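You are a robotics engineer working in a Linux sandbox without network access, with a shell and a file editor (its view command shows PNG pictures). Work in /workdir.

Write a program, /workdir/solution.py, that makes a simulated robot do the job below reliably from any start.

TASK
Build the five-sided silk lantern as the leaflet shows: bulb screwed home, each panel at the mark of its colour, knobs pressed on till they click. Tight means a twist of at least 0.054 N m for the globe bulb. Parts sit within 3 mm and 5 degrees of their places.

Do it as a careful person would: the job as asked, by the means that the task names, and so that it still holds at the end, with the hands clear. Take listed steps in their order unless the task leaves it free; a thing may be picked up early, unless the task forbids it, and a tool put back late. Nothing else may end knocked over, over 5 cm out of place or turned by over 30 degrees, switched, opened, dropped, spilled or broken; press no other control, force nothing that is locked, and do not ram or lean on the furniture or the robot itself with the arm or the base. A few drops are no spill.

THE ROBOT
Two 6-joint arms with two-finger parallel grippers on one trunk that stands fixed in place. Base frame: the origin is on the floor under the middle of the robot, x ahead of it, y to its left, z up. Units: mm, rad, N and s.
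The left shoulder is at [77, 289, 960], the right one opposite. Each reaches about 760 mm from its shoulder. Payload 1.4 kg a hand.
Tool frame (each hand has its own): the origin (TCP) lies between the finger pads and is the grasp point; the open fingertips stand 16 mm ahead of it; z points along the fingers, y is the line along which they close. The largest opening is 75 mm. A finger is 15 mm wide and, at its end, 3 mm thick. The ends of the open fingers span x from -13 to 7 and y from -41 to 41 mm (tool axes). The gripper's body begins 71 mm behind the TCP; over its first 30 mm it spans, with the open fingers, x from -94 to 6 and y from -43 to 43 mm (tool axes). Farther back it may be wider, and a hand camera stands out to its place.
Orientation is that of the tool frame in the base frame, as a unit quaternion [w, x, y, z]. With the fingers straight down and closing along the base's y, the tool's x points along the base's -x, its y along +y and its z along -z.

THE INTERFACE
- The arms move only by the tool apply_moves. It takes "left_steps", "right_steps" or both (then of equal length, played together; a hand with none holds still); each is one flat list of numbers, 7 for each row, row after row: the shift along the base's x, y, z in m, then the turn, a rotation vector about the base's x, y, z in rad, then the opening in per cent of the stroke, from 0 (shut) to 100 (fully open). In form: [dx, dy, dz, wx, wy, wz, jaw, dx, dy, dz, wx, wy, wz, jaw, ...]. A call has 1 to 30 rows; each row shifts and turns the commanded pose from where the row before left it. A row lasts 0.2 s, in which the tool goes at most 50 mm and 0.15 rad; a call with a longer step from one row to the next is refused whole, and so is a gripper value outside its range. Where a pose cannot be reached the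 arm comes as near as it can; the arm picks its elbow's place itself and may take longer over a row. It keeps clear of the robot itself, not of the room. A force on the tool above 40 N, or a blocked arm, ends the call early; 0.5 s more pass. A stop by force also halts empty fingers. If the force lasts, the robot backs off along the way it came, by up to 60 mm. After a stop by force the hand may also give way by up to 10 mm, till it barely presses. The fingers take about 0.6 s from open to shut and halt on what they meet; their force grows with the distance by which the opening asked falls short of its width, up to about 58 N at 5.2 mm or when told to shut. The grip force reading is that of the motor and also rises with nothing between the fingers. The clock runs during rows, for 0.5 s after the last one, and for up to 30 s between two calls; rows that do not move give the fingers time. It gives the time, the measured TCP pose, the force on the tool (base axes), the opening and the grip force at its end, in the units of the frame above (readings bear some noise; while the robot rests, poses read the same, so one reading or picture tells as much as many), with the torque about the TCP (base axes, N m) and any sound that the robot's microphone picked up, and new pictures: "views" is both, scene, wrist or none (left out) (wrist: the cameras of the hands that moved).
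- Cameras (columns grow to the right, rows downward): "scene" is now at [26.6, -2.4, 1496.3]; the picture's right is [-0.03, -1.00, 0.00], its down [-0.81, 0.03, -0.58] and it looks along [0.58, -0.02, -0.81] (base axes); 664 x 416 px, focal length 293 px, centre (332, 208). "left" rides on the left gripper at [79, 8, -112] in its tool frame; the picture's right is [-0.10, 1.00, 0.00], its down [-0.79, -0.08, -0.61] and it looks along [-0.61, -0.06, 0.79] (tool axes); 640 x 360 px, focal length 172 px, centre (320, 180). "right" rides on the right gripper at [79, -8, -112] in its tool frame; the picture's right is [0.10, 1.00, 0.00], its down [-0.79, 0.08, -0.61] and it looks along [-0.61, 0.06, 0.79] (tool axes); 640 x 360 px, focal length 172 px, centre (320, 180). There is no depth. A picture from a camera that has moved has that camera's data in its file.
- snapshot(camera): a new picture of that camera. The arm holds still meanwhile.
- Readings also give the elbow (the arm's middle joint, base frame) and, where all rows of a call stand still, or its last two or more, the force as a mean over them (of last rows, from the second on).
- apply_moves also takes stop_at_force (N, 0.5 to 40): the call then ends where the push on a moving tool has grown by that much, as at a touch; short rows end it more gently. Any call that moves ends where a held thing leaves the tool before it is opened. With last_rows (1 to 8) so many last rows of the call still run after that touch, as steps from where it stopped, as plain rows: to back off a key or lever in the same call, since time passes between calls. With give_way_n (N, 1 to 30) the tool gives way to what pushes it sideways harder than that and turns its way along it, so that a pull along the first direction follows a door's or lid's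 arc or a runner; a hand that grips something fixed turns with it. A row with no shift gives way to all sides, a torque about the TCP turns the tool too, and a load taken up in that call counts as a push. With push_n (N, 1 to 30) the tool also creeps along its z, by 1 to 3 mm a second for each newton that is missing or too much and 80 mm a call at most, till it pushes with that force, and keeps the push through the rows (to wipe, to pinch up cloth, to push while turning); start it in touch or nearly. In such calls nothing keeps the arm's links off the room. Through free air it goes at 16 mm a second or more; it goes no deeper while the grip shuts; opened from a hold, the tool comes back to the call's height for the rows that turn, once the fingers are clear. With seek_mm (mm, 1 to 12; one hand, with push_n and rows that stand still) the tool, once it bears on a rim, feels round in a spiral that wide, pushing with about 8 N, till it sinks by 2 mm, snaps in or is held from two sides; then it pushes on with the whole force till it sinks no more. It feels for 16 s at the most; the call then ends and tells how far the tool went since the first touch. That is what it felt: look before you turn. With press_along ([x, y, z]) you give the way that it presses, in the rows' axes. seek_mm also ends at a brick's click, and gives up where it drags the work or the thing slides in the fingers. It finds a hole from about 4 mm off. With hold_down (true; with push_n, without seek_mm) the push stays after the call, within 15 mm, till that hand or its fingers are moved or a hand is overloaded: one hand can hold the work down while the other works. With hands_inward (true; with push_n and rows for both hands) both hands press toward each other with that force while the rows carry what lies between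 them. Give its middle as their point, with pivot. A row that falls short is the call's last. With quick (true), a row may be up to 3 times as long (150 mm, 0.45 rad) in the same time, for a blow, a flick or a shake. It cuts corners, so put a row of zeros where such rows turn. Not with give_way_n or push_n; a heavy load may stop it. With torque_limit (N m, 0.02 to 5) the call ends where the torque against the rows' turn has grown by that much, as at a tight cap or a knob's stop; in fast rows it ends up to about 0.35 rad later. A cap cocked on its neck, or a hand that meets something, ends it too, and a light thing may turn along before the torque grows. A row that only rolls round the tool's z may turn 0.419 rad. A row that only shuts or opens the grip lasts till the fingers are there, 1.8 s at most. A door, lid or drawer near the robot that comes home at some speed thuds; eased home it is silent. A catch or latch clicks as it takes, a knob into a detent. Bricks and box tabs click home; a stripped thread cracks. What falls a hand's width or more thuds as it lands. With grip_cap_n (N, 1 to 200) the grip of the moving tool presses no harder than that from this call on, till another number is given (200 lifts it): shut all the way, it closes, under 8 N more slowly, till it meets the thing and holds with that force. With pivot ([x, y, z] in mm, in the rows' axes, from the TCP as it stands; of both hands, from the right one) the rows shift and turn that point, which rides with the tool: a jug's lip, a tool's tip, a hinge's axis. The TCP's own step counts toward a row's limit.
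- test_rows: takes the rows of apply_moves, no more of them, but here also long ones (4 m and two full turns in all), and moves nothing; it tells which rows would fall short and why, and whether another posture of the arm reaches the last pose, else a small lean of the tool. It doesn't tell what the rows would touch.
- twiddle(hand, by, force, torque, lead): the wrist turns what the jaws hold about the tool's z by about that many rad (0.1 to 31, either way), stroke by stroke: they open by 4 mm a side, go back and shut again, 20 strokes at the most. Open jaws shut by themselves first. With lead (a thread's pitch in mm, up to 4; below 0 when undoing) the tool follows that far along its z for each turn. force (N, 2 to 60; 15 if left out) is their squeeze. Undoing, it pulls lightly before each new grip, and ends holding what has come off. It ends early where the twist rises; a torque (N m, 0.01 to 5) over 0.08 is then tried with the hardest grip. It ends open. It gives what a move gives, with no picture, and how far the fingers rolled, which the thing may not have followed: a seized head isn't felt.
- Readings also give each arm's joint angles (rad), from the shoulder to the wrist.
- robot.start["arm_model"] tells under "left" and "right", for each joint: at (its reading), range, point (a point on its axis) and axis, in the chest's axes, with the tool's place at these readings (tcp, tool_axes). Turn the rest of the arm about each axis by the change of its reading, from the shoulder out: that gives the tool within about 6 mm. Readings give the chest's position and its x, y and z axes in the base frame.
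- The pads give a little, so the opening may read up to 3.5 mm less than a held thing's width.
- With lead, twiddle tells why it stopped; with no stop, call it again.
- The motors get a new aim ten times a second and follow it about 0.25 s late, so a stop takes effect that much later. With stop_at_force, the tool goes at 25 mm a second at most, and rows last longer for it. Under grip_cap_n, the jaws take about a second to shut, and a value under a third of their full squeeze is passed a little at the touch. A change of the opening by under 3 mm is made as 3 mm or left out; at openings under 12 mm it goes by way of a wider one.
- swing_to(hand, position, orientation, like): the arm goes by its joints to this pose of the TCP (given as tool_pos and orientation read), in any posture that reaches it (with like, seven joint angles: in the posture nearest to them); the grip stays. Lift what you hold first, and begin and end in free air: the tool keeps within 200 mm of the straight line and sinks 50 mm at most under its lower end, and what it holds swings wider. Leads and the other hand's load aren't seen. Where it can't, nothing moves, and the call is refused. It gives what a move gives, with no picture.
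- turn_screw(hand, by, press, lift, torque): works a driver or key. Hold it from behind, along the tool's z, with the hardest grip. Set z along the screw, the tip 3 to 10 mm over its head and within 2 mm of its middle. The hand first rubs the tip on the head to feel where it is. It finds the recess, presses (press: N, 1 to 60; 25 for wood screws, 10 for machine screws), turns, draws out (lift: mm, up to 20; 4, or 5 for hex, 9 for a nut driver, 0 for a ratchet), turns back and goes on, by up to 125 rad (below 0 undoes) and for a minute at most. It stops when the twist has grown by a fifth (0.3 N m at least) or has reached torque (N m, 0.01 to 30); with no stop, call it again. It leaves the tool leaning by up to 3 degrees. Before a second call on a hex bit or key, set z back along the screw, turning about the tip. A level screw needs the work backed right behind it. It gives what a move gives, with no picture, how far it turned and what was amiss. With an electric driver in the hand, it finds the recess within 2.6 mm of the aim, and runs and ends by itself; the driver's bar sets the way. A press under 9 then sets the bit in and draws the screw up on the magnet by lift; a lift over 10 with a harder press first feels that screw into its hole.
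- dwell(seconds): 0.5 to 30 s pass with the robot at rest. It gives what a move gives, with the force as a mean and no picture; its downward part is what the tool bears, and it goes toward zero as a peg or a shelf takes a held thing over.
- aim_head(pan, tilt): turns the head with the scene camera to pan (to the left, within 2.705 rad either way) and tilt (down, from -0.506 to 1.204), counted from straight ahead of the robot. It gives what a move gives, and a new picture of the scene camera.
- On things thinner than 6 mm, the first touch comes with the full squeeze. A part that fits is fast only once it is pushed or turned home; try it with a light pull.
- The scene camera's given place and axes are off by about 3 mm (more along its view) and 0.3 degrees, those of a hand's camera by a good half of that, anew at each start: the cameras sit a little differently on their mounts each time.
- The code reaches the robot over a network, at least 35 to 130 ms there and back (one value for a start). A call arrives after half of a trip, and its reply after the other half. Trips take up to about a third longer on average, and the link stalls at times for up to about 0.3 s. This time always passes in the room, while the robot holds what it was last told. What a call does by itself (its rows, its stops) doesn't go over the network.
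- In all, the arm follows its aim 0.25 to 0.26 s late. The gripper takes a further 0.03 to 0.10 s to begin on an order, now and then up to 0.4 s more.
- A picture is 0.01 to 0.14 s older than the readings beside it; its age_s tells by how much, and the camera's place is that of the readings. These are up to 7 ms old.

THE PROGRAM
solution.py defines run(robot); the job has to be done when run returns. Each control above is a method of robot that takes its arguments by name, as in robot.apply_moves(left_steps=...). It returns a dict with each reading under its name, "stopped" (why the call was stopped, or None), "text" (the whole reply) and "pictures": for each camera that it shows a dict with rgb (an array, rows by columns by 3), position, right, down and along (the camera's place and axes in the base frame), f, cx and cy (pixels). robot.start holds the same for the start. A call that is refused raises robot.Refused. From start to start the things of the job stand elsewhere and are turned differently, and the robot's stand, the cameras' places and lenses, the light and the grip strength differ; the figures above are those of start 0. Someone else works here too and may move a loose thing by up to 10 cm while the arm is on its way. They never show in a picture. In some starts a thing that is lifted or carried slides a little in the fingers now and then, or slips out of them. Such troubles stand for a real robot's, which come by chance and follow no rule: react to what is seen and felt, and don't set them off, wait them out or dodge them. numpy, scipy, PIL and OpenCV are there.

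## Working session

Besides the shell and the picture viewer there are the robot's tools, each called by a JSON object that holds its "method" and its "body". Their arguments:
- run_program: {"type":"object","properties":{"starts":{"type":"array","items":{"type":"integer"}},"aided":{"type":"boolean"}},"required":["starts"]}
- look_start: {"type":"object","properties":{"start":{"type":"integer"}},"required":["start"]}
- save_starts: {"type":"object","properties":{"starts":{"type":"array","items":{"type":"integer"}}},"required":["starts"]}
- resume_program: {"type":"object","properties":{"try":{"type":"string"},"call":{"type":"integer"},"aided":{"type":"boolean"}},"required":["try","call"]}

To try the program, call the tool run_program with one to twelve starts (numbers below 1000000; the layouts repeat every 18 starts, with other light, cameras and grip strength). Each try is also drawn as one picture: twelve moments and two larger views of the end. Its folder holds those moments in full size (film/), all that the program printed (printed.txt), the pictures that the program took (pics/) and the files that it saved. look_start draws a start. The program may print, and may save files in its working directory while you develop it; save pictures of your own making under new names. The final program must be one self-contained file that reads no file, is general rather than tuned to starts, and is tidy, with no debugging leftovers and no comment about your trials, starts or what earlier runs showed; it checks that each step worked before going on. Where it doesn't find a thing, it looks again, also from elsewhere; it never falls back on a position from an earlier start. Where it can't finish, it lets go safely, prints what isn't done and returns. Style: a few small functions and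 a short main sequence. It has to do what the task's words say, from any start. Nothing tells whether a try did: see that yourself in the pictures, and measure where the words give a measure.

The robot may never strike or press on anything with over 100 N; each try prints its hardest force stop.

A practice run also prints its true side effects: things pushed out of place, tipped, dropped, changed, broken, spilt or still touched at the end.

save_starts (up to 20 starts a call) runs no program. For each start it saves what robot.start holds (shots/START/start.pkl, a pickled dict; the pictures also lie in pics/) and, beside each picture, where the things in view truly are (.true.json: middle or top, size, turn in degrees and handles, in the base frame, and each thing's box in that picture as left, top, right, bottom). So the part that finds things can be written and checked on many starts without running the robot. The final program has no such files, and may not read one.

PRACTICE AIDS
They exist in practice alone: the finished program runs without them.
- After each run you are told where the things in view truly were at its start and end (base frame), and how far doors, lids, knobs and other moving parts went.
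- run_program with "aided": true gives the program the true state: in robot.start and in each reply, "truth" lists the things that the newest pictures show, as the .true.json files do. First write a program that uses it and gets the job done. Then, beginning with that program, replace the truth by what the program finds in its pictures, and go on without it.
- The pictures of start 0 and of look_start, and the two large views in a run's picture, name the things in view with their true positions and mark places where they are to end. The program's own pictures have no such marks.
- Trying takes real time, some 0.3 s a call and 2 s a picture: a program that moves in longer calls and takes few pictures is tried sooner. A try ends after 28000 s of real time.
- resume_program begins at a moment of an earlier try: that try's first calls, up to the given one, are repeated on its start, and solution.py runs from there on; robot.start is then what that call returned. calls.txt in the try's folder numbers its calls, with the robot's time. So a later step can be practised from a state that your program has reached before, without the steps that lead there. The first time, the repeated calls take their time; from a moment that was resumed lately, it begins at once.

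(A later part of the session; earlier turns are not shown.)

```bash
cd /workdir; cat dev/x0.py dev/e11.py dev/mk.sh dev/ov.py dev/util.py; cat tmp/layouts.txt | head -60
```

```text
# ---- experiment helpers
import pickle
np.set_printoptions(precision=2,suppress=True,linewidth=200)
LOG=[]
DEG=np.array([1,1,1,57.3,57.3,57.3])
class Rec:
    """robot wrapper that logs"""
    def __init__(s,robot): s._r=robot; s.start=robot.start; s.Refused=robot.Refused; s.n=0; s.last=robot.start; s.truth=robot.start.get('truth'); LOG.append(dict(robot.start,call='start'))
    def __getattr__(s,k):
        f=getattr(s._r,k)
        def g(**kw):
            r=f(**kw); s.n+=1; s.last=r
            if r.get('truth'): s.truth=r['truth']
            LOG.append(dict(r,call=k,kw=kw,n=s.n))
            extra=[l for l in r['text'].split('\n') if l and not l.startswith(('time','left_','right_','chest','head','left joints','right joints'))]
            if r.get('stopped') or (extra and k!='snapshot'): print('  [%d %s]'%(s.n,k),r.get('stopped') or '',*extra)
            return r
        return g
def note(arm,tag,goal=None,tip=np.zeros(3)):
    LOG[-1].setdefault('notes',[]).append((tag,arm.name,arm.pose,arm.offsets.copy(),arm.aim.copy()))
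    print(arm.robot.n,arm.name[0],tag,'p',arm.pose[:3,3].round(1),'' if goal is None else twist_to(goal@shift(*tip),arm.pose@shift(*tip))*DEG,'F',arm.force.round(1),'o',arm.opening)
def shot(arm,tag=''):
    v=arm.look(); LOG[-1]['cam']=v[0].pose; LOG[-1]['tool']=arm.pose; LOG[-1]['tag']=tag; LOG[-1]['arm']=arm.name; return v
def things(T,name): return [t for t in T if name in t['name']]
def truth_base(t): return upright(t['centre'],rad(t['yaw']+90))@shift(-10.13,0,-30)
def save(): pickle.dump(LOG,open('log.pkl','wb'))
def see_base(arm,B,cov=None,reach=24,angles=(-6,-3,0,3,6),others=()):
    cov=spread([.3,.3,.3,.1,.1,.2]) if cov is None else cov
    pic,occ=shot(arm,'base'); occ=occ+list(others)
    sc,P=search(pic,BASE,[B@turn(2,rad(a)) for a in angles],grid(reach,3),occ)
    sw=arm.sway(B[:3,3]); f=Fit([(pic,occ)],BASE,B,cov+sw@arm.doubt@sw.T,P)
    print(arm.robot.n,'base',round(sc,2),f.count,round(f.share,2),twist_to(B,f.pose)*DEG,end=' ')
    out=arm.learn(f,B,cov) if f.share>0.6 else B
    print('off',np.degrees(arm.offsets[:6]),arm.offsets[6:]); return out
def joint_go(arm,goal,**kw):
    q=arm.posture(goal); assert leeway(q)>0,(goal,q); arm.follow([q],**kw)
def guard(f):
    def run(robot):
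        try: f(Rec(robot))
        finally: save()
    return run
def truth_room(robot,foot=((515,348),(521,-77)),T=None):
    room=Room(robot); T=T or robot.truth; loose=spread([3,3,.3,.1,.1,1.5])
    room.base=Thing('base',Group((BASE,np.eye(4))),truth_base(things(T,'base')[0]),spread([.3,.3,.3,.1,.1,.2]))
    ps=things(T,'post'); c=np.mean([t['centre'] for t in ps],0); P=upright((c[0],c[1],740),rad(ps[0]['yaw']))
    room.post_rack=Thing('post rack',POST_RACK,P,loose); room.posts=[Thing('post',POST,P@b,spread([1.5,1.5,.5,1,1,1])) for b in POST_BORES]
    ps=things(T,'panel'); c=np.mean([t['centre'] for t in ps],0); P=upright((c[0],c[1],740),rad(ps[0]['yaw']))
    room.panel_rack=Thing('panel rack',PANEL_RACK,P,loose)
    room.panels={t['name'].split()[0]:Thing(t['name'],PANELS[t['name'].split()[0]],upright(t['centre'],rad(t['yaw']))@shift(z=-55),None) for t in ps}
    t=things(T,'ring')[0]; room.ring=Thing('ring',RING,upright((*t['centre'][:2],740),rad(t['yaw']+90))@shift(-8.9),loose)
    room.knobs=[Thing('knob',KNOB,upright((*t['centre'][:2],740)),spread([3,3,.3,.1,.1,.1])) for t in things(T,'knob')]
    room.things=[room.base,room.post_rack,room.panel_rack,room.ring,*room.posts,*room.panels.values(),*room.knobs]
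    a,b=np.array(foot,float); F=upright((*a,740),heading(b-a)+math.pi/2)
    room.furniture.append(Thing('boards',Shape().body([[x,y,z] for y in(0,-425) for x,z in((0,0),(155,260),(300,0),(300,260))]).body(box_corners((15,300),(-480,-1500),(0,270))).body(box_corners((-600,300),(50,600),(0,90))),F))
    return room
def observe(room,arm,thing,shape=None,reach=10,turns=(0,),but=(),view=None,tag=''):
    shape=shape or thing.shape
    pic,hand=view or shot(arm,thing.name)
    oth=hand+room.solids(thing,arm.held,*but)+(arm.held.shape.solids(arm.pose@arm.hold,1.5) if arm.held else [])
    sc,P=search(pic,shape,[thing.pose@turn(2,rad(a)) for a in turns],grid(reach,max(1,reach/8)),oth)
    sw=arm.sway(thing.pose[:3,3]); f=Fit([(pic,oth)],shape,thing.pose,thing.doubt+sw@arm.doubt@sw.T,P)
    print(arm.robot.n,'see',thing.name,round(sc,2),f.count,round(f.share,2),twist_to(thing.pose,f.pose)*DEG)
    LOG[-1].setdefault('fits',[]).append((thing.name,inv(pic.pose)@f.pose))
    if f.share>0.5: thing.pose=arm.learn(f,thing.pose,thing.doubt)
    return f
def see_held(arm,sig,view=None,oth=()):
    pic,hand=view or shot(arm,'held'); pic.pose=arm.pose@arm.mount; hand=gripper_shape(arm.opening).solids(arm.pose,1.0)
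    E=arm.pose@arm.hold; f=Fit([(pic,hand+list(oth))],arm.held.shape,E,spread(sig,arm.pose,E))
    print(arm.robot.n,'held',f.count,round(f.share,2),twist_to(arm.hold,inv(arm.pose)@f.pose)*DEG,'sd',np.sqrt(np.diag(f.covariance))*DEG)
    LOG[-1].setdefault('fits',[]).append((arm.held.name,inv(pic.pose)@f.pose))
    if f.share>0.4: arm.hold=inv(arm.pose)@f.pose
    return f
def press(arm,force,rows=4,base=None):
    q=arm.q if base is None else base
    arm.play(np.linspace(arm.aim,q+jacobian(arm.side,arm.q).T@np.array([0,0,-force,0,0,0.])/STIFFNESS,rows+1)[1:],rest=2)
def rel(arm,goal,tag):
    print(arm.robot.n,arm.name[0],tag,twist_to(goal,arm.pose@arm.hold)*DEG,'F',arm.force.round(1),'o',arm.opening)

def see_posts(room,arm,ks,view):
    pic,hand=view; pic.pose=arm.pose@arm.mount; hand=gripper_shape(arm.opening).solids(arm.pose,1.0); out=[]
    for k in ks:
        E=room.base.pose@corner(k); oth=hand+(arm.held.shape.solids(arm.pose@arm.hold,1.) if arm.held else [])+[s for sh,at in room.base.shape.members if np.abs(at-corner(k)).max()>1e-6 and sh is not BASE for s in sh.solids(room.base.pose@at,1)]
        f=Fit([(pic,oth)],POST,E,spread([.3,.3,.3,1.2,1.2,.1]),reaches=(4,3,2,1.5,1.2)); top=f.pose@shift(z=POST_HEIGHT); out.append(top)
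        LOG[-1].setdefault('fits',[]).append(('post',inv(pic.pose)@f.pose))
        print('   post',k,f.count,round(f.share,2),'top off (own axes)',(inv(E@shift(z=POST_HEIGHT))@top)[:3,3],'sd',np.sqrt(np.diag(f.covariance))[3:5]*111)
    return out
import io,base64,zlib
def _named():
    out={k:v for k,v in globals().items() if isinstance(v,Shape)}
    for k,v in list(globals().items()):
        if isinstance(v,dict) and k.isupper(): out.update({(k,c):s for c,s in v.items() if isinstance(s,Shape)})
    return out
def checkpoint(room,tag):
    names={id(v):k for k,v in _named().items()}; names[id(room.robot)]='robot'
    class P(pickle.Pickler):
        def persistent_id(s,o):
            if isinstance(o,type) and o.__name__ in globals() and globals()[o.__name__] is o and o.__module__==Room.__module__: return ('class',o.__name__)
            if isinstance(o,dict) and 'pictures' in o: return 'reply'
            return names.get(id(o))
    buf=io.BytesIO(); P(buf).dump(room); LOG[-1].setdefault('ck',{})[tag]=(room.robot.n,base64.b85encode(zlib.compress(buf.getvalue()))); print('CHECKPOINT',tag,room.robot.n)
def restore(robot):
    named=_named(); named.update(robot=robot,reply=robot.start)
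    class U(pickle.Unpickler):
        def persistent_load(s,k): return globals()[k[1]] if k[0]=='class' else named[k]
    robot.n=STATE[0]
    return U(io.BytesIO(zlib.decompress(base64.b85decode(STATE[1])))).load()
def relp(arm,seat,tag):
    t=twist_to(np.eye(4),inv(seat)@arm.pose@arm.hold)*DEG; print(arm.robot.n,tag,t,'F',seat[:3,:3].T@arm.force,'o',arm.opening); return t[2]
def insert(arm,seat,entry,done,yaw=1.0,lead=0.):
    goal=lambda h: raised(seat,h)@inv(arm.hold); tip=(arm.hold@shift(z=-lead))[:3,3]
    arm.glide(goal(entry+5),4); arm.settle(goal(entry+5),0.7,tip); h=relp(arm,seat,'  over'); stuck=0
    while h>done and stuck<3:
        aim=max(h-(6 if h>entry-5 else 30),-1); arm.glide(goal(aim),3 if h>entry-5 else 6); h=relp(arm,seat,'  down')
        if h>max(aim+3,done):
            before=h; arm.stir(goal(h),tip,2+1.2*stuck,rad(yaw)*(1+stuck),3); h=relp(arm,seat,'  stirred'); stuck+=h>before-2
    return h<=done
@guard
def run(robot):
    room=truth_room(robot); L,R=room.arms; base=room.base
    R.swing(R.posture(hand_pose((260,-440,990),0))); L.swing(L.posture(hand_pose((330,100,950),rad(-40),rad(20))))
    room.go(L,hand_pose((380,-60,880),rad(-50),rad(25))); observe(room,L,base,reach=30,turns=(-6,-3,0,3,6))
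    t=things(robot.start['truth'],'bulb')[0]
    room.go(L,hand_pose((400,230,850),rad(0),rad(10))); v=shot(L); observe(room,L,room.ring,view=v,reach=16,turns=(-3,0,3))
    lying=lambda a: upright(t['centre'],a)@turn(1,rad(70.5))@shift(z=-32.5)
    sc,P=search(v[0],BULB,[lying(rad(a)) for a in range(0,360,10)],grid(10,2),v[1]); print(sc,P)
    bulb=Thing('bulb',BULB,P); room.things.append(bulb)
    dbt=lambda: spread([4,4,.5,.1,1,6],upright(place(bulb.pose,GLOBE_HEIGHT*UP),heading(bulb.pose[:3,2])),bulb.pose)
    bulb.doubt=dbt(); observe(room,L,bulb,view=v,reach=3)
    leans=range(-70,71,10); G=hand_poses((0,0,GLOBE_HEIGHT),(0,180),leans); seat0=base.pose@shift(z=SOCKET_TOP-12); rows=[];c=[]
    for g in G:
        for a in range(0,360,15):
            s=seat0@turn(2,rad(a)); rows.append(np.array([bulb.pose,raised(bulb.pose,60),raised(s,50),s])@g); c.append((g,a))
    rows=np.array(rows); i,m=room.choose(L,rows,56,(2-rows[:,0,2,2]**2-rows[:,3,2,2]**2),but=[bulb]); g,a=c[i]; print('bulb grasp',i//24//15*180,leans[i//24%15],a,m)
    room.go(L,raised(bulb.pose@g,60),jaw=56); bulb.doubt=dbt(); observe(room,L,bulb,reach=6)
    L.glide(raised(bulb.pose@g,28),8); bulb.doubt=dbt(); observe(room,L,bulb,reach=3); L.settle(raised(bulb.pose@g,28),1); L.glide(bulb.pose@g,5); note(L,'at',bulb.pose@g)
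    L.hold=inv(L.pose)@bulb.pose; L.hold[1,3]-=place(L.hold,GLOBE_HEIGHT*UP)[1]; L.held=bulb; L.grip(0,grip_cap_n=25); note(L,'gripped')
    L.glide(raised(L.pose,60),10); see_held(L,(1.5,1.5,1.5,3,3,3))
    seat=seat0@turn(2,rad(a)); room.go(L,raised(seat,45)@inv(L.hold)); v=shot(L); observe(room,L,base,view=v); see_held(L,(1,1,1,2,2,2),v)
    seat=base.pose@shift(z=SOCKET_TOP-12)@turn(2,rad(a)); L.glide(raised(seat,22)@inv(L.hold),6); v=shot(L); observe(room,L,base,view=v,reach=3); see_held(L,(1,1,1,2,2,2),v)
    room.seat=seat=base.pose@shift(z=SOCKET_TOP-12)@turn(2,rad(a)); room.bulb=bulb; L.grip(0); checkpoint(room,'hover')
    insert(L,seat,12,-2,0); shot(L,'in'); L.bear(2); relp(L,seat,'bear'); L.bear(0); P=L.pose; L.grip(56); L.held=None; shot(L,'free'); L.glide(raised(P,50),8); shot(L,'free'); L.grip(56); checkpoint(room,'stands')
#!/bin/bash
# mk.sh eN [run tag]
cd /workdir; cat src/p*.py dev/x0.py dev/$1.py > solution.py
if [ -n "$2" ]; then python - "$2" "$3" >> solution.py <<'PY'
import sys,pickle,glob
for r in pickle.load(open(glob.glob(f'/workdir/runs/{int(sys.argv[1]):03d}_*/log.pkl')[0],'rb')):
    if sys.argv[2] in r.get('ck',{}): s=r['ck'][sys.argv[2]]
print('STATE=',repr(s)); print('resume at call',s[0],file=sys.stderr)
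PY
fi
python -c "import ast;ast.parse(open('solution.py').read())"
from util import *
# ov.py run cols scale box|- call...
Lg=load(sys.argv[1]); box=None if sys.argv[4]=='-' else [int(x) for x in sys.argv[4].split(',')]
SH={'base':BASE,'post':POST,'ring':RING,'knob':KNOB,'bulb':BULB,'post rack':POST_RACK,'panel rack':PANEL_RACK}
n0=next((v[0]-i for i,r in enumerate(Lg) for v in r.get('ck',{}).values()),0); n0=Lg[1].get('n',n0+1)-1; ims=[]
for c in sys.argv[5:]:
    r=Lg[int(c.rstrip('n'))-n0]; p=Picture(list(r['pictures'].values())[0]); p.pose=np.eye(4)
    it=[(SH.get(n) or PANELS[n.split()[0]],P) for n,P in r.get('fits',[]) if not c.endswith('n')]
    im=overlay(p,it,int(sys.argv[3]),box); cv2.putText(im,c,(5,15),0,.5,(0,255,255)); ims.append(im)
sheet(ims,int(sys.argv[2]))
import sys,glob,pickle,os,json,time
_src=''.join(open(f).read() for f in sorted(glob.glob('/workdir/src/p*.py')))
exec(compile(_src,'src','exec'))
np.set_printoptions(precision=2,suppress=True,linewidth=180)
def overlay(pic,items,sc=3,box=None,gamma=0.7,rad=6):
    im=cv2.resize((255*(pic.rgb[:,:,::-1]/255.)**gamma).astype(np.uint8),None,fx=sc,fy=sc,interpolation=cv2.INTER_CUBIC)
    for k,P in enumerate(items):
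        if isinstance(P,tuple): P=P[0].outline(P[1],pic.eye,P[2] if len(P)>2 else ())[0]
        for u in pic.pixels(np.array(P,float).reshape(-1,3)):
            if np.all(np.abs(u)<5000): cv2.circle(im,tuple(((u+.5)*sc*8-4).astype(int)),rad,[(0,255,0),(0,0,255),(255,255,0),(255,0,255)][k%4],-1,cv2.LINE_AA,3)
    if box is not None: box=[int(max(b,0)) for b in box]; im=im[box[1]*sc:box[3]*sc,box[0]*sc:box[2]*sc]
    return im
def sheet(ims,cols,name='/workdir/tmp/a.png'):
    H=max(i.shape[0] for i in ims); W=max(i.shape[1] for i in ims); rows=(len(ims)+cols-1)//cols
    g=np.zeros((rows*H,cols*W,3),np.uint8)
    for k,i in enumerate(ims): g[k//cols*H:k//cols*H+i.shape[0],k%cols*W:k%cols*W+i.shape[1]]=i
    cv2.imwrite(name,g)
def load(n):
    return pickle.load(open(glob.glob(f'/workdir/runs/{int(n):03d}_*/log.pkl')[0],'rb'))
def truth_base(t): return upright(t['centre'],rad(t['yaw']+90))@shift(-10.13,0,-30)
def shots(n):
    out=[]
    last={}
    for r in load(n):
        last.update({k:v for k,v in r.items() if k.endswith('opening')})
        if 'cam' in r:
            p=Picture(r['pictures'][r['arm']]); p.pose=r['cam']; p.r=r; p.tool=r['tool']; p.occ=gripper_shape(last[r['arm']+'_opening']).solids(r['tool'],1.0); out.append(p)
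    return out
def fitparams(fn,par,views,free,reaches=(3,2,1.5,1.5,1.2,1.2),sig=(3,3,3,2,2,2),verbose=True):
    """views: list of [pic, pose, others]; poses are refitted (weak prior); par dict; free names"""
    n=len(free); exp=[v[1].copy() for v in views]
    for reach in reaches:
        H=np.eye(n)*1e-2; g=np.zeros(n); keepers=[]; tot=0; ok=0; ss=0
        S=fn(**par); Sd=[fn(**{**par,k:par[k]+1e-3}) for k in free]
        for v,e in zip(views,exp):
            pic,P,oth=v; pts,tan,lay=S.outline(P,pic.eye,oth); px,nr=pic.outward(pts,tan); keep=pic.contains(px)
            D=[]
            for s in Sd:
                p2=s.outline(P,pic.eye,oth)[0]
                if len(p2)!=len(pts):
                    from scipy.spatial import cKDTree; p2=p2[cKDTree(p2).query(pts)[1]]
                D.append((((pic.pixels(p2)-px)*nr).sum(1)/1e-3).clip(-20,20))
            D=np.array(D).T[keep]
            f=Fit.__new__(Fit); f.pose=P; A,gap,ql=f.measure(pic,oth,S,reach)
            w=(ql>0.08)/(1+(gap/(0.4*reach))**2)**2/0.25
            pr=np.linalg.inv(spread(sig)); Hpp=A.T*w@A+pr; bp=A.T@(w*gap)+pr@twist_to(P,e); Hpd=A.T*w@D
            Hi=np.linalg.inv(Hpp); H+=D.T*w@D-Hpd.T@Hi@Hpd; g+=D.T@(w*gap)-Hpd.T@Hi@bp; keepers.append((Hi,bp,Hpd))
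            good=(ql>0.08)&(np.abs(gap)<0.6); tot+=len(gap); ok+=good.sum(); ss+=(gap[good]**2).sum()
        d=np.linalg.solve(H,g)
        for k,x in zip(free,d): par[k]+=x
        for v,(Hi,bp,Hpd) in zip(views,keepers): v[1]=nudged(v[1],Hi@(bp-Hpd@d))
    if verbose: print({k:(round(float(par[k]),2),round(float(s),2)) for k,s in zip(free,np.sqrt(np.diag(np.linalg.inv(H))))},ok,tot,round((ss/max(ok,1))**.5,2))
    return par
def probe(pic,pts):
    px=pic.pixels(np.array(pts,float)).round().astype(int); return np.array(tones(cv2.blur(pic.rgb,(3,3))[px[:,1],px[:,0]])).T

if os.path.exists('/workdir/tmp/a.png'): os.remove('/workdir/tmp/a.png')
--- start 0
[312.4, 108.8, 966.6] [251.4, -480.1, 962.8] [-0.033, 0.951] [-0.0, -0.1, 959.9] 292.6 171.9 171.9
   blue silk panel [437.0, -288.0, 801.0] [74.0, 4.0, 110.0] -10.0 3 {}
   brass ball knob [360.0, 29.0, 750.0] [20.0, 20.0, 20.0] -43.0 0 {}
   brass ball knob [379.0, 136.0, 750.0] [20.0, 20.0, 20.0] -147.0 0 {}
   brass ball knob [457.0, 170.0, 750.0] [20.0, 20.0, 20.0] -114.0 0 {}
   five-sided crown ring [580.0, 177.0, 745.0] [177.0, 168.0, 10.0] -89.0 0 {}
   globe bulb [564.0, 357.0, 756.0] [41.0, 41.0, 65.0] 150.0 70 {}
   green silk panel [430.0, -328.0, 801.0] [74.0, 4.0, 110.0] -10.0 3 {}
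   grooved post [595.0, -402.0, 816.0] [23.0, 23.0, 144.0] 175.0 0 {}
   grooved post [599.0, -357.0, 816.0] [23.0, 23.0, 144.0] 175.0 0 {}
   grooved post [603.0, -312.0, 816.0] [23.0, 23.0, 144.0] 175.0 0 {}
   grooved post [606.0, -267.0, 816.0] [23.0, 23.0, 144.0] 175.0 0 {}
   grooved post [610.0, -222.0, 816.0] [23.0, 23.0, 144.0] 175.0 0 {}
   lantern base [547.0, -46.0, 770.0] [202.0, 192.0, 60.0] -94.0 0 {}
   purple silk panel [418.0, -395.0, 801.0] [74.0, 4.0, 110.0] -10.0 3 {}
   red silk panel [424.0, -364.0, 801.0] [74.0, 4.0, 110.0] -10.0 3 {}
   yellow silk panel [443.0, -257.0, 801.0] [74.0, 4.0, 110.0] -10.0 3 {}
--- start 1
[270.1, 35.8, 969.2] [331.3, -215.4, 966.3] [-0.159, 1.11] [-0.1, -0.0, 959.9] 330.7 171.9 171.9
   blue silk panel [306.0, -347.0, 801.0] [74.0, 4.0, 110.0] 12.0 3 {}
   brass ball knob [189.0, -122.0, 750.0] [20.0, 20.0, 20.0] -76.0 0 {}
   brass ball knob [236.0, 61.0, 750.0] [20.0, 20.0, 20.0] -118.0 0 {}
   brass ball knob [241.0, 152.0, 750.0] [20.0, 20.0, 20.0] -52.0 0 {}
   five-sided crown ring [386.0, 137.0, 745.0] [177.0, 168.0, 10.0] -102.0 0 {}
   globe bulb [391.0, 316.0, 756.0] [41.0, 41.0, 65.0] 115.0 70 {}
   green silk panel [314.0, -387.0, 801.0] [74.0, 4.0, 110.0] 12.0 3 {}
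   grooved post [429.0, -458.0, 816.0] [23.0, 23.0, 144.0] 172.0 0 {}
   grooved post [436.0, -413.0, 816.0] [23.0, 23.0, 144.0] 172.0 0 {}
   grooved post [442.0, -369.0, 816.0] [23.0, 23.0, 144.0] 172.0 0 {}
   grooved post [449.0, -324.0, 816.0] [23.0, 23.0, 144.0] 172.0 0 {}
   grooved post [456.0, -280.0, 816.0] [23.0, 23.0, 144.0] 172.0 0 {}
   lantern base [378.0, -112.0, 770.0] [202.0, 192.0, 60.0] 84.0 0 {}
   purple silk panel [329.0, -453.0, 801.0] [74.0, 4.0, 110.0] 12.0 3 {}
   red silk panel [322.0, -422.0, 801.0] [74.0, 4.0, 110.0] 12.0 3 {}
   yellow silk panel [299.0, -316.0, 801.0] [74.0, 4.0, 110.0] 12.0 3 {}
--- start 2
[269.5, -12.4, 968.8] [183.9, -525.8, 967.7] [-0.187, 1.047] [-0.1, -0.1, 959.9] 288.7 171.9 171.9
   blue silk panel [376.0, -417.0, 801.0] [74.0, 4.0, 110.0] 1.0 3 {}
   brass ball knob [276.0, 38.0, 750.0] [20.0, 20.0, 20.0] -139.0 0 {}
   brass ball knob [319.0, -32.0, 750.0] [20.0, 20.0, 20.0] -75.0 0 {}
   brass ball knob [333.0, 23.0, 750.0] [20.0, 20.0, 20.0] 107.0 0 {}
   five-sided crown ring [462.0, 75.0, 745.0] [177.0, 168.0, 10.0] -90.0 0 {}
   globe bulb [445.0, 250.0, 756.0] [41.0, 41.0, 65.0] 75.0 69 {}
   green silk panel [376.0, -458.0, 801.0] [74.0, 4.0, 110.0] 1.0 3 {}
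   grooved post [512.0, -529.0, 816.0] [23.0, 23.0, 144.0] 180.0 0 {}
   grooved post [512.0, -484.0, 816.0] [23.0, 23.0, 144.0] 180.0 0 {}
   grooved post [512.0, -439.0, 816.0] [23.0, 23.0, 144.0] 180.0 0 {}
   grooved post [513.0, -394.0, 816.0] [23.0, 23.0, 144.0] 180.0 0 {}
   grooved post [513.0, -349.0, 816.0] [23.0, 23.0, 144.0] 180.0 0 {}
   lantern base [385.0, -187.0, 770.0] [202.0, 192.0, 60.0] -173.0 0 {}
   purple silk panel [378.0, -525.0, 801.0] [74.0, 4.0, 110.0] 1.0 3 {}
   red silk panel [377.0, -494.0, 801.0] [74.0, 4.0, 110.0] 1.0 3 {}
   yellow silk panel [375.0, -386.0, 801.0] [74.0, 4.0, 110.0] 1.0 3 {}
--- start 3
[271.1, 30.2, 967.0] [194.4, -524.9, 1000.4] [-0.298, 0.995] [0.0, -0.1, 959.9] 263.2 171.9 171.9
   blue silk panel [310.0, -343.0, 801.0] [74.0, 4.0, 110.0] 10.0 3 {}
   brass ball knob [210.0, 63.0, 750.0] [20.0, 20.0, 20.0] -30.0 0 {}
   brass ball knob [260.0, 10.0, 750.0] [20.0, 20.0, 20.0] -53.0 0 {}
   brass ball knob [271.0, 195.0, 750.0] [20.0, 20.0, 20.0] -84.0 0 {}
```

View /workdir/start0/pics/000_scene.png

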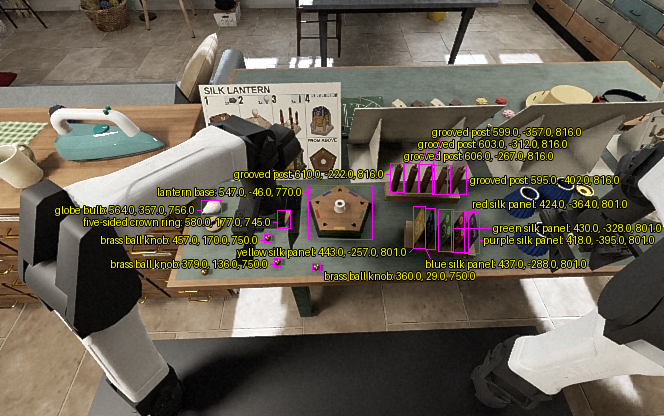

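```bash
cd /workdir; cat runs/015_start1/printed.txt | cut -c1-220; cd dev; python ov.py 15 3 1 - 4 8 10 16 18 20
```

```text
4 see base 0.24 185 0.56 [  4.06 -19.     3.76  -0.61  -1.14  -1.42]
6 see ring 0.55 194 0.67 [-6.82 12.32 -4.32  1.61 -0.56 -0.17]
0.4702114 [[  0.33   0.     0.94 354.36]
 [  0.     1.     0.   326.  ]
 [ -0.94   0.     0.33 745.15]
 [  0.     0.     0.     1.  ]]
6 see bulb 0.53 24 0.44 [ 0.21 -2.05  0.2   0.03 -0.05 -0.62]
bulb grasp 0 70 165 0.39627166515593276
8 see bulb 0.65 29 0.56 [-7.64 -2.06  0.45 -0.04  0.06 -5.06]
10 see bulb 0.54 36 0.67 [  1.53  12.03   0.49   0.03   0.02 -16.97]
13 l at p [389.8 322.7 761. ] [ 0.2   0.12  0.89  0.03 -0.24 -0.22] F [ 0.  -1.2  0.6] o 56.0
14 l gripped p [388.5 322.8 758.8]  F [-0.4 -0.2  0.7] o 38.4
16 held 17 0.49 [-2.47  2.99 -0.18 -1.28 -0.6   3.35] sd [1.01 0.55 2.08 2.8  2.67 1.42]
18 see base 0.07 48 0.26 [ 8.22  0.25  1.16  0.23 -0.67  0.6 ]
18 held 0 0.0 [-0.  0. -0. -0. -0. -0.] sd [1.79 1.79 1.   2.   2.   2.  ]
20 see base 0.02 39 0.18 [ 2.39 -3.2   0.38 -0.13  0.07  0.19]
20 held 1 0.03 [ 0.31 -1.16 -0.03  0.31  0.1  -0.73] sd [1.65 1.2  0.96 1.79 1.94 2.  ]
CHECKPOINT hover 21
26   over [ 1.6  -1.41 22.48  0.26 -0.91  0.04] F [-1.88  0.99  2.9 ] o 38.2
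27   down [ 1.72 -1.7  22.18  0.01 -0.86 -0.04] F [-2.91  1.45  3.1 ] o 38.2
28   stirred [-0.43 -1.37 18.58  0.4  -0.76  0.16] F [-1.27 -0.59  7.  ] o 38.2
29   down [ 0.71 -1.89 16.89  0.25 -0.75  0.05] F [-3.49  1.55  2.5 ] o 38.2
30   stirred [ 0.07 -1.95 15.79  0.75 -0.67  0.01] F [-1.03  1.    4.3 ] o 38.2
31   down [ 1.07 -1.73 16.29  0.3  -0.84  0.13] F [-3.68  2.34  3.9 ] o 38.2
32   stirred [ 1.32 -1.48 15.1   0.46 -1.08  0.23] F [0.59 0.12 5.4 ] o 38.2
33   down [ 2.25 -1.9  16.    0.07 -1.23  0.14] F [-2.61  0.93  3.7 ] o 38.2
34   stirred [ 1.97 -0.92 14.84  0.73 -1.63  0.35] F [0.87 1.08 5.8 ] o 38.2
36 bear [ 2.45 -0.94 15.44  0.62 -1.81  0.45] F [-0.59  0.41  4.81] o 38.2
CHECKPOINT stands 42
```

View /workdir/tmp/a.png

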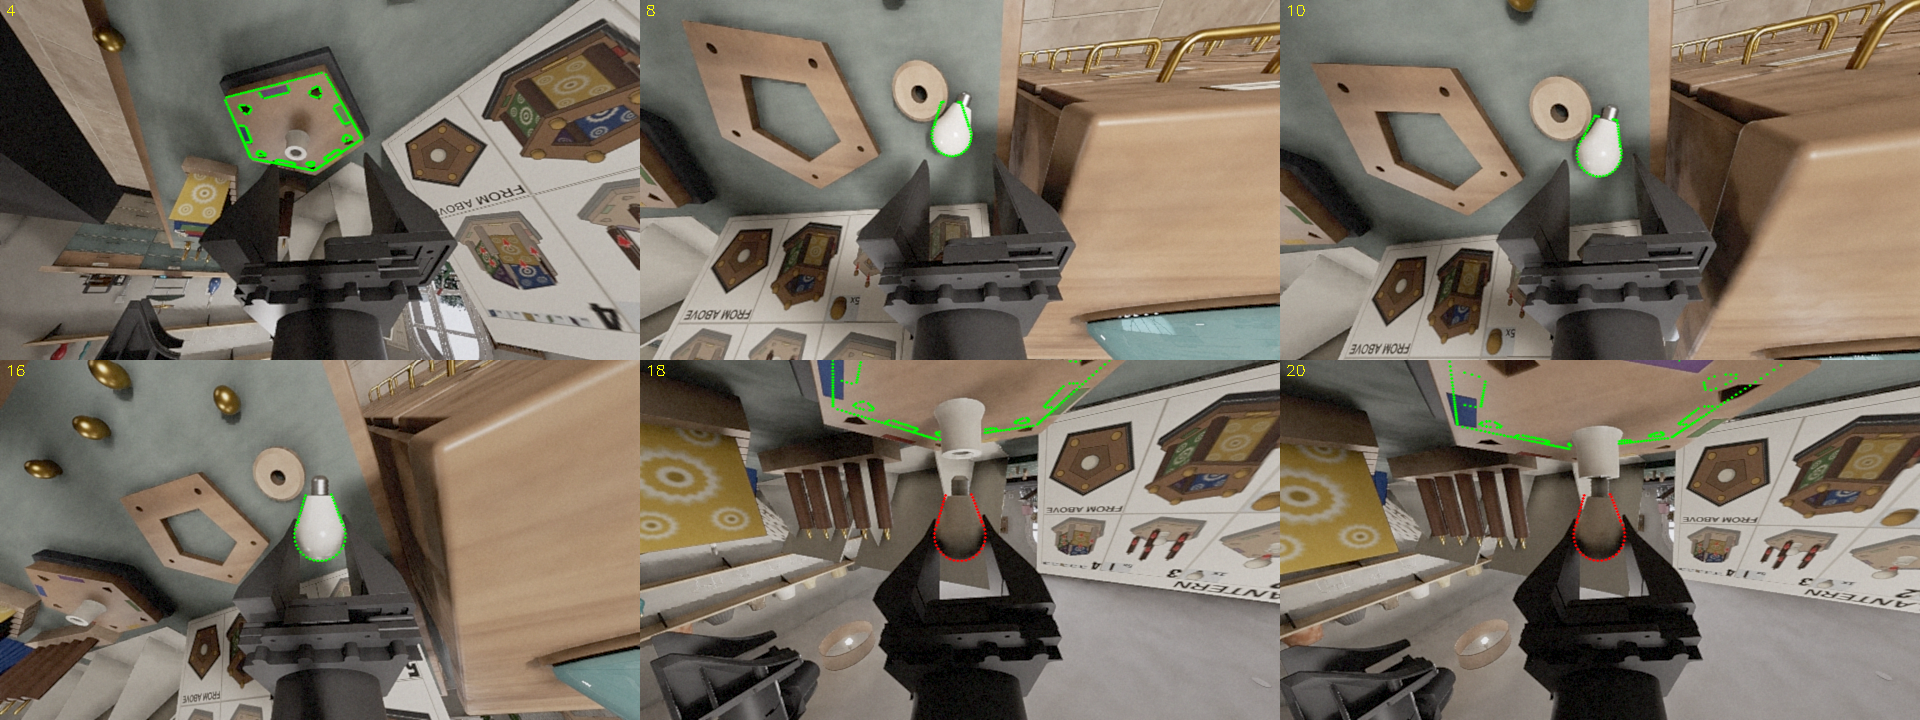

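```bash
cd /workdir; cat dev/e7.py dev/e9.py dev/a22.py dev/t1.txt | cut -c1-330; grep -E "start|bulb|base" tmp/layouts.txt | paste - - - | cut -c1-200
```

```text
@guard
def run(robot):
    room=truth_room(robot); L,R=room.arms; base=room.base
    L.swing(L.posture(hand_pose((250,420,970),0))); R.swing(R.posture(hand_pose((330,-300,960),rad(20))))
    room.go(R,hand_pose((380,-130,900),rad(20),rad(20))); observe(room,R,base,reach=24,turns=(-6,-3,0,3,6))
    for n,k in enumerate((2,3,1,4,0)):
        post=room.posts[n]; seat=base.pose@corner(k)
        leans=(0,10,20,30,40); G=hand_poses((0,0,100),range(0,360,5),leans); cost=np.tile(np.array(leans)/60,72)
        st=np.array([post.pose,raised(post.pose,45),raised(seat,45),seat,raised(seat,70)])
        i,m=room.choose(R,st@G[:,None],32,cost,but=[post]); g=G[i]; print('post',k,'yaw',i//5*5,'lean',leans[i%5],m)
        if m<0: continue
        room.go(R,raised(post.pose@g,55),jaw=32)
        v=shot(R,'rack'); rack=room.post_rack; left=[p for p in room.posts[n:]]; ats=[inv(rack.pose)@p.pose for p in left]
        observe(room,R,rack,Group((POST_RACK,np.eye(4)),*[(POST,a) for a in ats]),but=left,view=v,turns=(-2,0,2))
        for p,a in zip(left,ats): p.pose=rack.pose@a
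        R.glide(raised(post.pose@g,22),8); observe(room,R,post,reach=3)
        R.settle(raised(post.pose@g,20),0.8); R.glide(post.pose@g,5); note(R,'at',post.pose@g)
        R.hold=inv(R.pose)@post.pose; R.hold[1,3]-=place(R.hold,np.array([0,0,100.]))[1]; R.held=post; R.grip(0); note(R,'gripped',post.pose@g)
        R.glide(raised(R.pose,48),8); see_held(R,(2,2,2,1,3,.1))
        room.go(R,raised(seat,45)@inv(R.hold)); v=shot(R); observe(room,R,base,view=v); see_held(R,(1,1,1,.5,1,.1),v); seat=base.pose@corner(k)
        R.glide(raised(seat,19)@inv(R.hold),6); v=shot(R); observe(room,R,base,view=v,reach=3); see_held(R,(1,1,1,.5,1,.1),v); seat=base.pose@corner(k)
        tip=R.hold[:3,3]; R.settle(raised(seat,17)@inv(R.hold),0.6,tip); rel(R,seat,'settled')
        for h in (12,8,4,0):
            R.follow([R.posture(raised(seat,h)@inv(R.hold))]); rel(R,seat,'down %d'%h)
        a=R.aim
        for F in (4,8,14,20):
            press(R,F,base=a); rel(R,seat,'press %d'%F)
        press(R,0,base=a); rel(R,seat,'relaxed')
        if n<2:
            for F in (-6,-12): press(R,F,base=a); rel(R,seat,'pull %d'%F)
            press(R,15,base=a); press(R,0,base=a); rel(R,seat,'relaxed')
        shot(R,'in'); R.grip(32); R.held=None; note(R,'open'); R.glide(raised(R.pose,60),10)
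        room.things.remove(post); base.shape.members.append((POST,corner(k))); observe(room,R,base,reach=3)
    room.go(R,hand_pose((300,-150,950),rad(20),rad(30))); observe(room,R,base,reach=3)
    room.go(R,hand_pose((260,-400,980),0))
T1=[{'name': 'lantern base', 'centre': [378.0, -112.0, 770.0], 'yaw': 84.0, 'tilt': 0}, {'name': 'grooved post', 'centre': [456.0, -280.0, 816.0], 'yaw': 172.0, 'tilt': 0}, {'name': 'blue silk panel', 'centre': [306.0, -347.0, 801.0], 'yaw': 12.0, 'tilt': 3}, {'name': 'grooved post', 'centre': [449.0, -324.0, 816.0], 'yaw': 172.
def fetch_panel(room,R,colour,k):
    base=room.base; panel=room.panels[colour]; seat=base.pose@side(k); leans=(-20,-10,0,10,20,30,40)
    G=hand_poses((0,0,100),(0,180),leans); rows=[];cands=[]
    for g in G:
        for flip in (0,math.pi):
            s=seat@turn(2,flip); rows.append(np.array([panel.pose,raised(panel.pose,50),raised(s,140),raised(s,60),s])@g); cands.append((g,flip))
    i,m=room.choose(R,np.array(rows),22,np.repeat(np.tile(np.abs(np.array(leans)-10)/60,2),2),but=[panel]); g,flip=cands[i]; print('panel',colour,i//14*180,leans[i//2%7],flip,m)
    room.go(R,raised(panel.pose@g,55)@shift(y=45*np.sign(place(inv(panel.pose@g),base.pose[:3,3])[1])),jaw=22)
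    rack=room.panel_rack; v=shot(R,'rack'); old=rack.pose; observe(room,R,rack,view=v,turns=(-2,0,2))
    for p in room.panels.values(): p.pose=rack.pose@inv(old)@p.pose
    panel.doubt=spread([4,.5,.3,3,.3,1],panel.pose); observe(room,R,panel,view=v,reach=4)
    R.glide(raised(panel.pose@g,32),8); panel.doubt=spread([.5,.5,.3,2,.3,1],panel.pose); observe(room,R,panel,reach=3)
    R.settle(raised(panel.pose@g,30),1); R.glide(panel.pose@g,5); note(R,'at',panel.pose@g)
    R.hold=inv(R.pose)@panel.pose; e=twist_to(R.hold,inv(g)); R.hold=inv(g)@np.eye(4); R.hold[[0,2],3]-=e[[0,2]]; R.held=panel; R.grip(0); note(R,'gripped',panel.pose@g)
    R.glide(raised(R.pose,50),8); see_held(R,(1,2,1,1,1,1))
    return flip
@guard
def run(robot):
    robot.start['pictures']={c:robot.snapshot(camera=c)['pictures'][c] for c in('left','right')}; robot.n=123
    room=truth_room(robot,T=T1); L,R=room.arms; base=room.base; R.jaw=32
    R.offsets=np.array([-0.0227, -0.0202, 0.0118, -0.0519, -0.0077, -0.0779, -11.8096, 5.1068, -1.3462]); R.doubt/=30
    for n,k in enumerate((2,3,1)): room.things.remove(room.posts[n]); base.shape.members.append((POST,corner(k)))
    R.swing(R.q); L.swing(L.q); v=shot(R); observe(room,R,base,view=v); see_posts(room,R,(1,2,3),v)
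    k=2; flip=fetch_panel(room,R,'yellow',k); seat=base.pose@side(k)@turn(2,flip)
    room.go(R,raised(seat,150)@inv(R.hold)); v=shot(R); observe(room,R,base,view=v); see_held(R,(1,1,1,.5,1,.5),v); see_posts(room,R,(k,k+1),v)
    seat=base.pose@side(k)@turn(2,flip); R.glide(raised(seat,118)@inv(R.hold),6)
    v=shot(R); observe(room,R,base,view=v,reach=3); see_held(R,(1,1,1,.5,1,.5),v); see_posts(room,R,(k,k+1),v)
    R.grip(0); room.k,room.flip=k,flip; checkpoint(room,'hover')
    seat=base.pose@side(k)@turn(2,flip)
    for yaw,lean,d in ((-30,40,60),(-80,30,70)):
        P=hand_pose(place(seat,np.array([0,0,112.]))+[0,0,0],rad(yaw),rad(lean))@shift(z=-d-60)
        try: room.go(L,P,jaw=75); v=shot(L,'watch'); observe(room,L,base,view=v,reach=24,turns=(-6,-3,0,3,6))
        except Setback as e: print(e)
from util import *
exec(open('x0.py').read())
class Fake:
    Refused=Exception
    def __init__(s,n): s.start=pickle.load(open(f'/workdir/shots/{n}/start.pkl','rb')); s.truth=json.load(open(f'/workdir/shots/{n}/pics/000_scene.true.json'))['things']
robot=Fake(1); room=truth_room(robot); L,R=room.arms; base=room.base
L.q=L.posture(hand_pose((250,420,970),0)); R.q=R.posture(hand_pose((330,-300,960),rad(20)))
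for n,k in enumerate((2,3,1,4,0)):
    post=room.posts[n]; seat=base.pose@corner(k); t=time.time()
    leans=(0,10,20,30,40); G=hand_poses((0,0,100),range(0,360,5),leans); cost=np.tile(np.array(leans)/60,72)
    st=np.array([post.pose,raised(post.pose,45),raised(seat,45),seat,raised(seat,70)])
    i,m=room.choose(R,st@G[:,None],32,cost,but=[post]); g=G[i]; print('post',post.pose[:3,3],k,'yaw',i//5*5,'lean',leans[i%5],m,time.time()-t); t=time.time()
    R.jaw=R.opening=32; p=room.route(R,R.posture(raised(post.pose@g,55))); print(None if p is None else forward(-1,p)[:,:3,3],time.time()-t); t=time.time()
    R.q=R.posture(raised(post.pose@g,48)); R.held=post; R.hold=inv(g); R.opening=22
    p=room.route(R,R.posture(raised(seat@g,45))); print(None if p is None else forward(-1,p)[:,:3,3],time.time()-t)
    R.held=None; R.q=R.posture(raised(seat@g,60)); room.things.remove(post); base.shape.members.append((POST,corner(k)))
T1=[{'name': 'lantern base', 'centre': [378.0, -112.0, 770.0], 'yaw': 84.0, 'tilt': 0}, {'name': 'grooved post', 'centre': [456.0, -280.0, 816.0], 'yaw': 172.0, 'tilt': 0}, {'name': 'blue silk panel', 'centre': [306.0, -347.0, 801.0], 'yaw': 12.0, 'tilt': 3}, {'name': 'grooved post', 'centre': [449.0, -324.0, 816.0], 'yaw': 172.
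--- start 0	   globe bulb [564.0, 357.0, 756.0] [41.0, 41.0, 65.0] 150.0 70 {}	   lantern base [547.0, -46.0, 770.0] [202.0, 192.0, 60.0] -94.0 0 {}
--- start 1	   globe bulb [391.0, 316.0, 756.0] [41.0, 41.0, 65.0] 115.0 70 {}	   lantern base [378.0, -112.0, 770.0] [202.0, 192.0, 60.0] 84.0 0 {}
--- start 2	   globe bulb [445.0, 250.0, 756.0] [41.0, 41.0, 65.0] 75.0 69 {}	   lantern base [385.0, -187.0, 770.0] [202.0, 192.0, 60.0] -173.0 0 {}
--- start 3	   globe bulb [302.0, 276.0, 756.0] [41.0, 41.0, 65.0] -57.0 69 {}	   lantern base [353.0, -152.0, 770.0] [202.0, 192.0, 60.0] -94.0 0 {}
--- start 4	   globe bulb [499.0, 422.0, 756.0] [41.0, 41.0, 65.0] -120.0 70 {}	   lantern base [488.0, 45.0, 770.0] [202.0, 192.0, 60.0] -84.0 0 {}
--- start 5	   globe bulb [456.0, 291.0, 756.0] [41.0, 41.0, 65.0] -93.0 69 {}	   lantern base [383.0, -102.0, 770.0] [202.0, 192.0, 60.0] 89.0 0 {}
--- start 6	   globe bulb [292.0, 283.0, 757.0] [41.0, 41.0, 65.0] 178.0 69 {}	   lantern base [321.0, -136.0, 770.0] [202.0, 192.0, 60.0] 111.0 0 {}
--- start 7	   globe bulb [544.0, 345.0, 756.0] [41.0, 41.0, 65.0] 124.0 70 {}	   lantern base [473.0, -95.0, 770.0] [202.0, 192.0, 60.0] 168.0 0 {}
--- start 8	   globe bulb [288.0, 293.0, 757.0] [41.0, 41.0, 65.0] -65.0 69 {}	   lantern base [394.0, -98.0, 770.0] [202.0, 192.0, 60.0] -91.0 0 {}
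--- start 9	   globe bulb [514.0, 412.0, 756.0] [41.0, 41.0, 65.0] 62.0 70 {}	   lantern base [427.0, -33.0, 770.0] [202.0, 192.0, 60.0] 97.0 0 {}
--- start 10	   globe bulb [392.0, 357.0, 756.0] [41.0, 41.0, 65.0] -100.0 70 {}	   lantern base [450.0, -13.0, 770.0] [202.0, 192.0, 60.0] -90.0 0 {}
--- start 11	   globe bulb [537.0, 308.0, 756.0] [41.0, 41.0, 65.0] 112.0 70 {}	   lantern base [490.0, -120.0, 770.0] [202.0, 192.0, 60.0] -90.0 0 {}
--- start 12	   globe bulb [450.0, 468.0, 756.0] [41.0, 41.0, 65.0] -29.0 69 {}	   lantern base [347.0, 73.0, 770.0] [202.0, 192.0, 60.0] 2.0 0 {}
--- start 13	   globe bulb [308.0, 312.0, 756.0] [41.0, 41.0, 65.0] 84.0 70 {}	   lantern base [329.0, -149.0, 770.0] [202.0, 192.0, 60.0] 167.0 0 {}
--- start 14	   globe bulb [316.0, 399.0, 756.0] [41.0, 41.0, 65.0] 156.0 69 {}	   lantern base [431.0, -105.0, 770.0] [202.0, 192.0, 60.0] -94.0 0 {}
--- start 15	   globe bulb [415.0, 377.0, 756.0] [41.0, 41.0, 65.0] -130.0 70 {}	   lantern base [383.0, -8.0, 770.0] [202.0, 192.0, 60.0] 81.0 0 {}
--- start 16	   globe bulb [548.0, 346.0, 756.0] [41.0, 41.0, 65.0] 94.0 70 {}	   lantern base [426.0, -31.0, 770.0] [202.0, 192.0, 60.0] -88.0 0 {}
--- start 17	   globe bulb [579.0, 412.0, 756.0] [41.0, 41.0, 65.0] -108.0 69 {}	   lantern base [460.0, 6.0, 770.0] [202.0, 192.0, 60.0] -178.0 0 {}
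```

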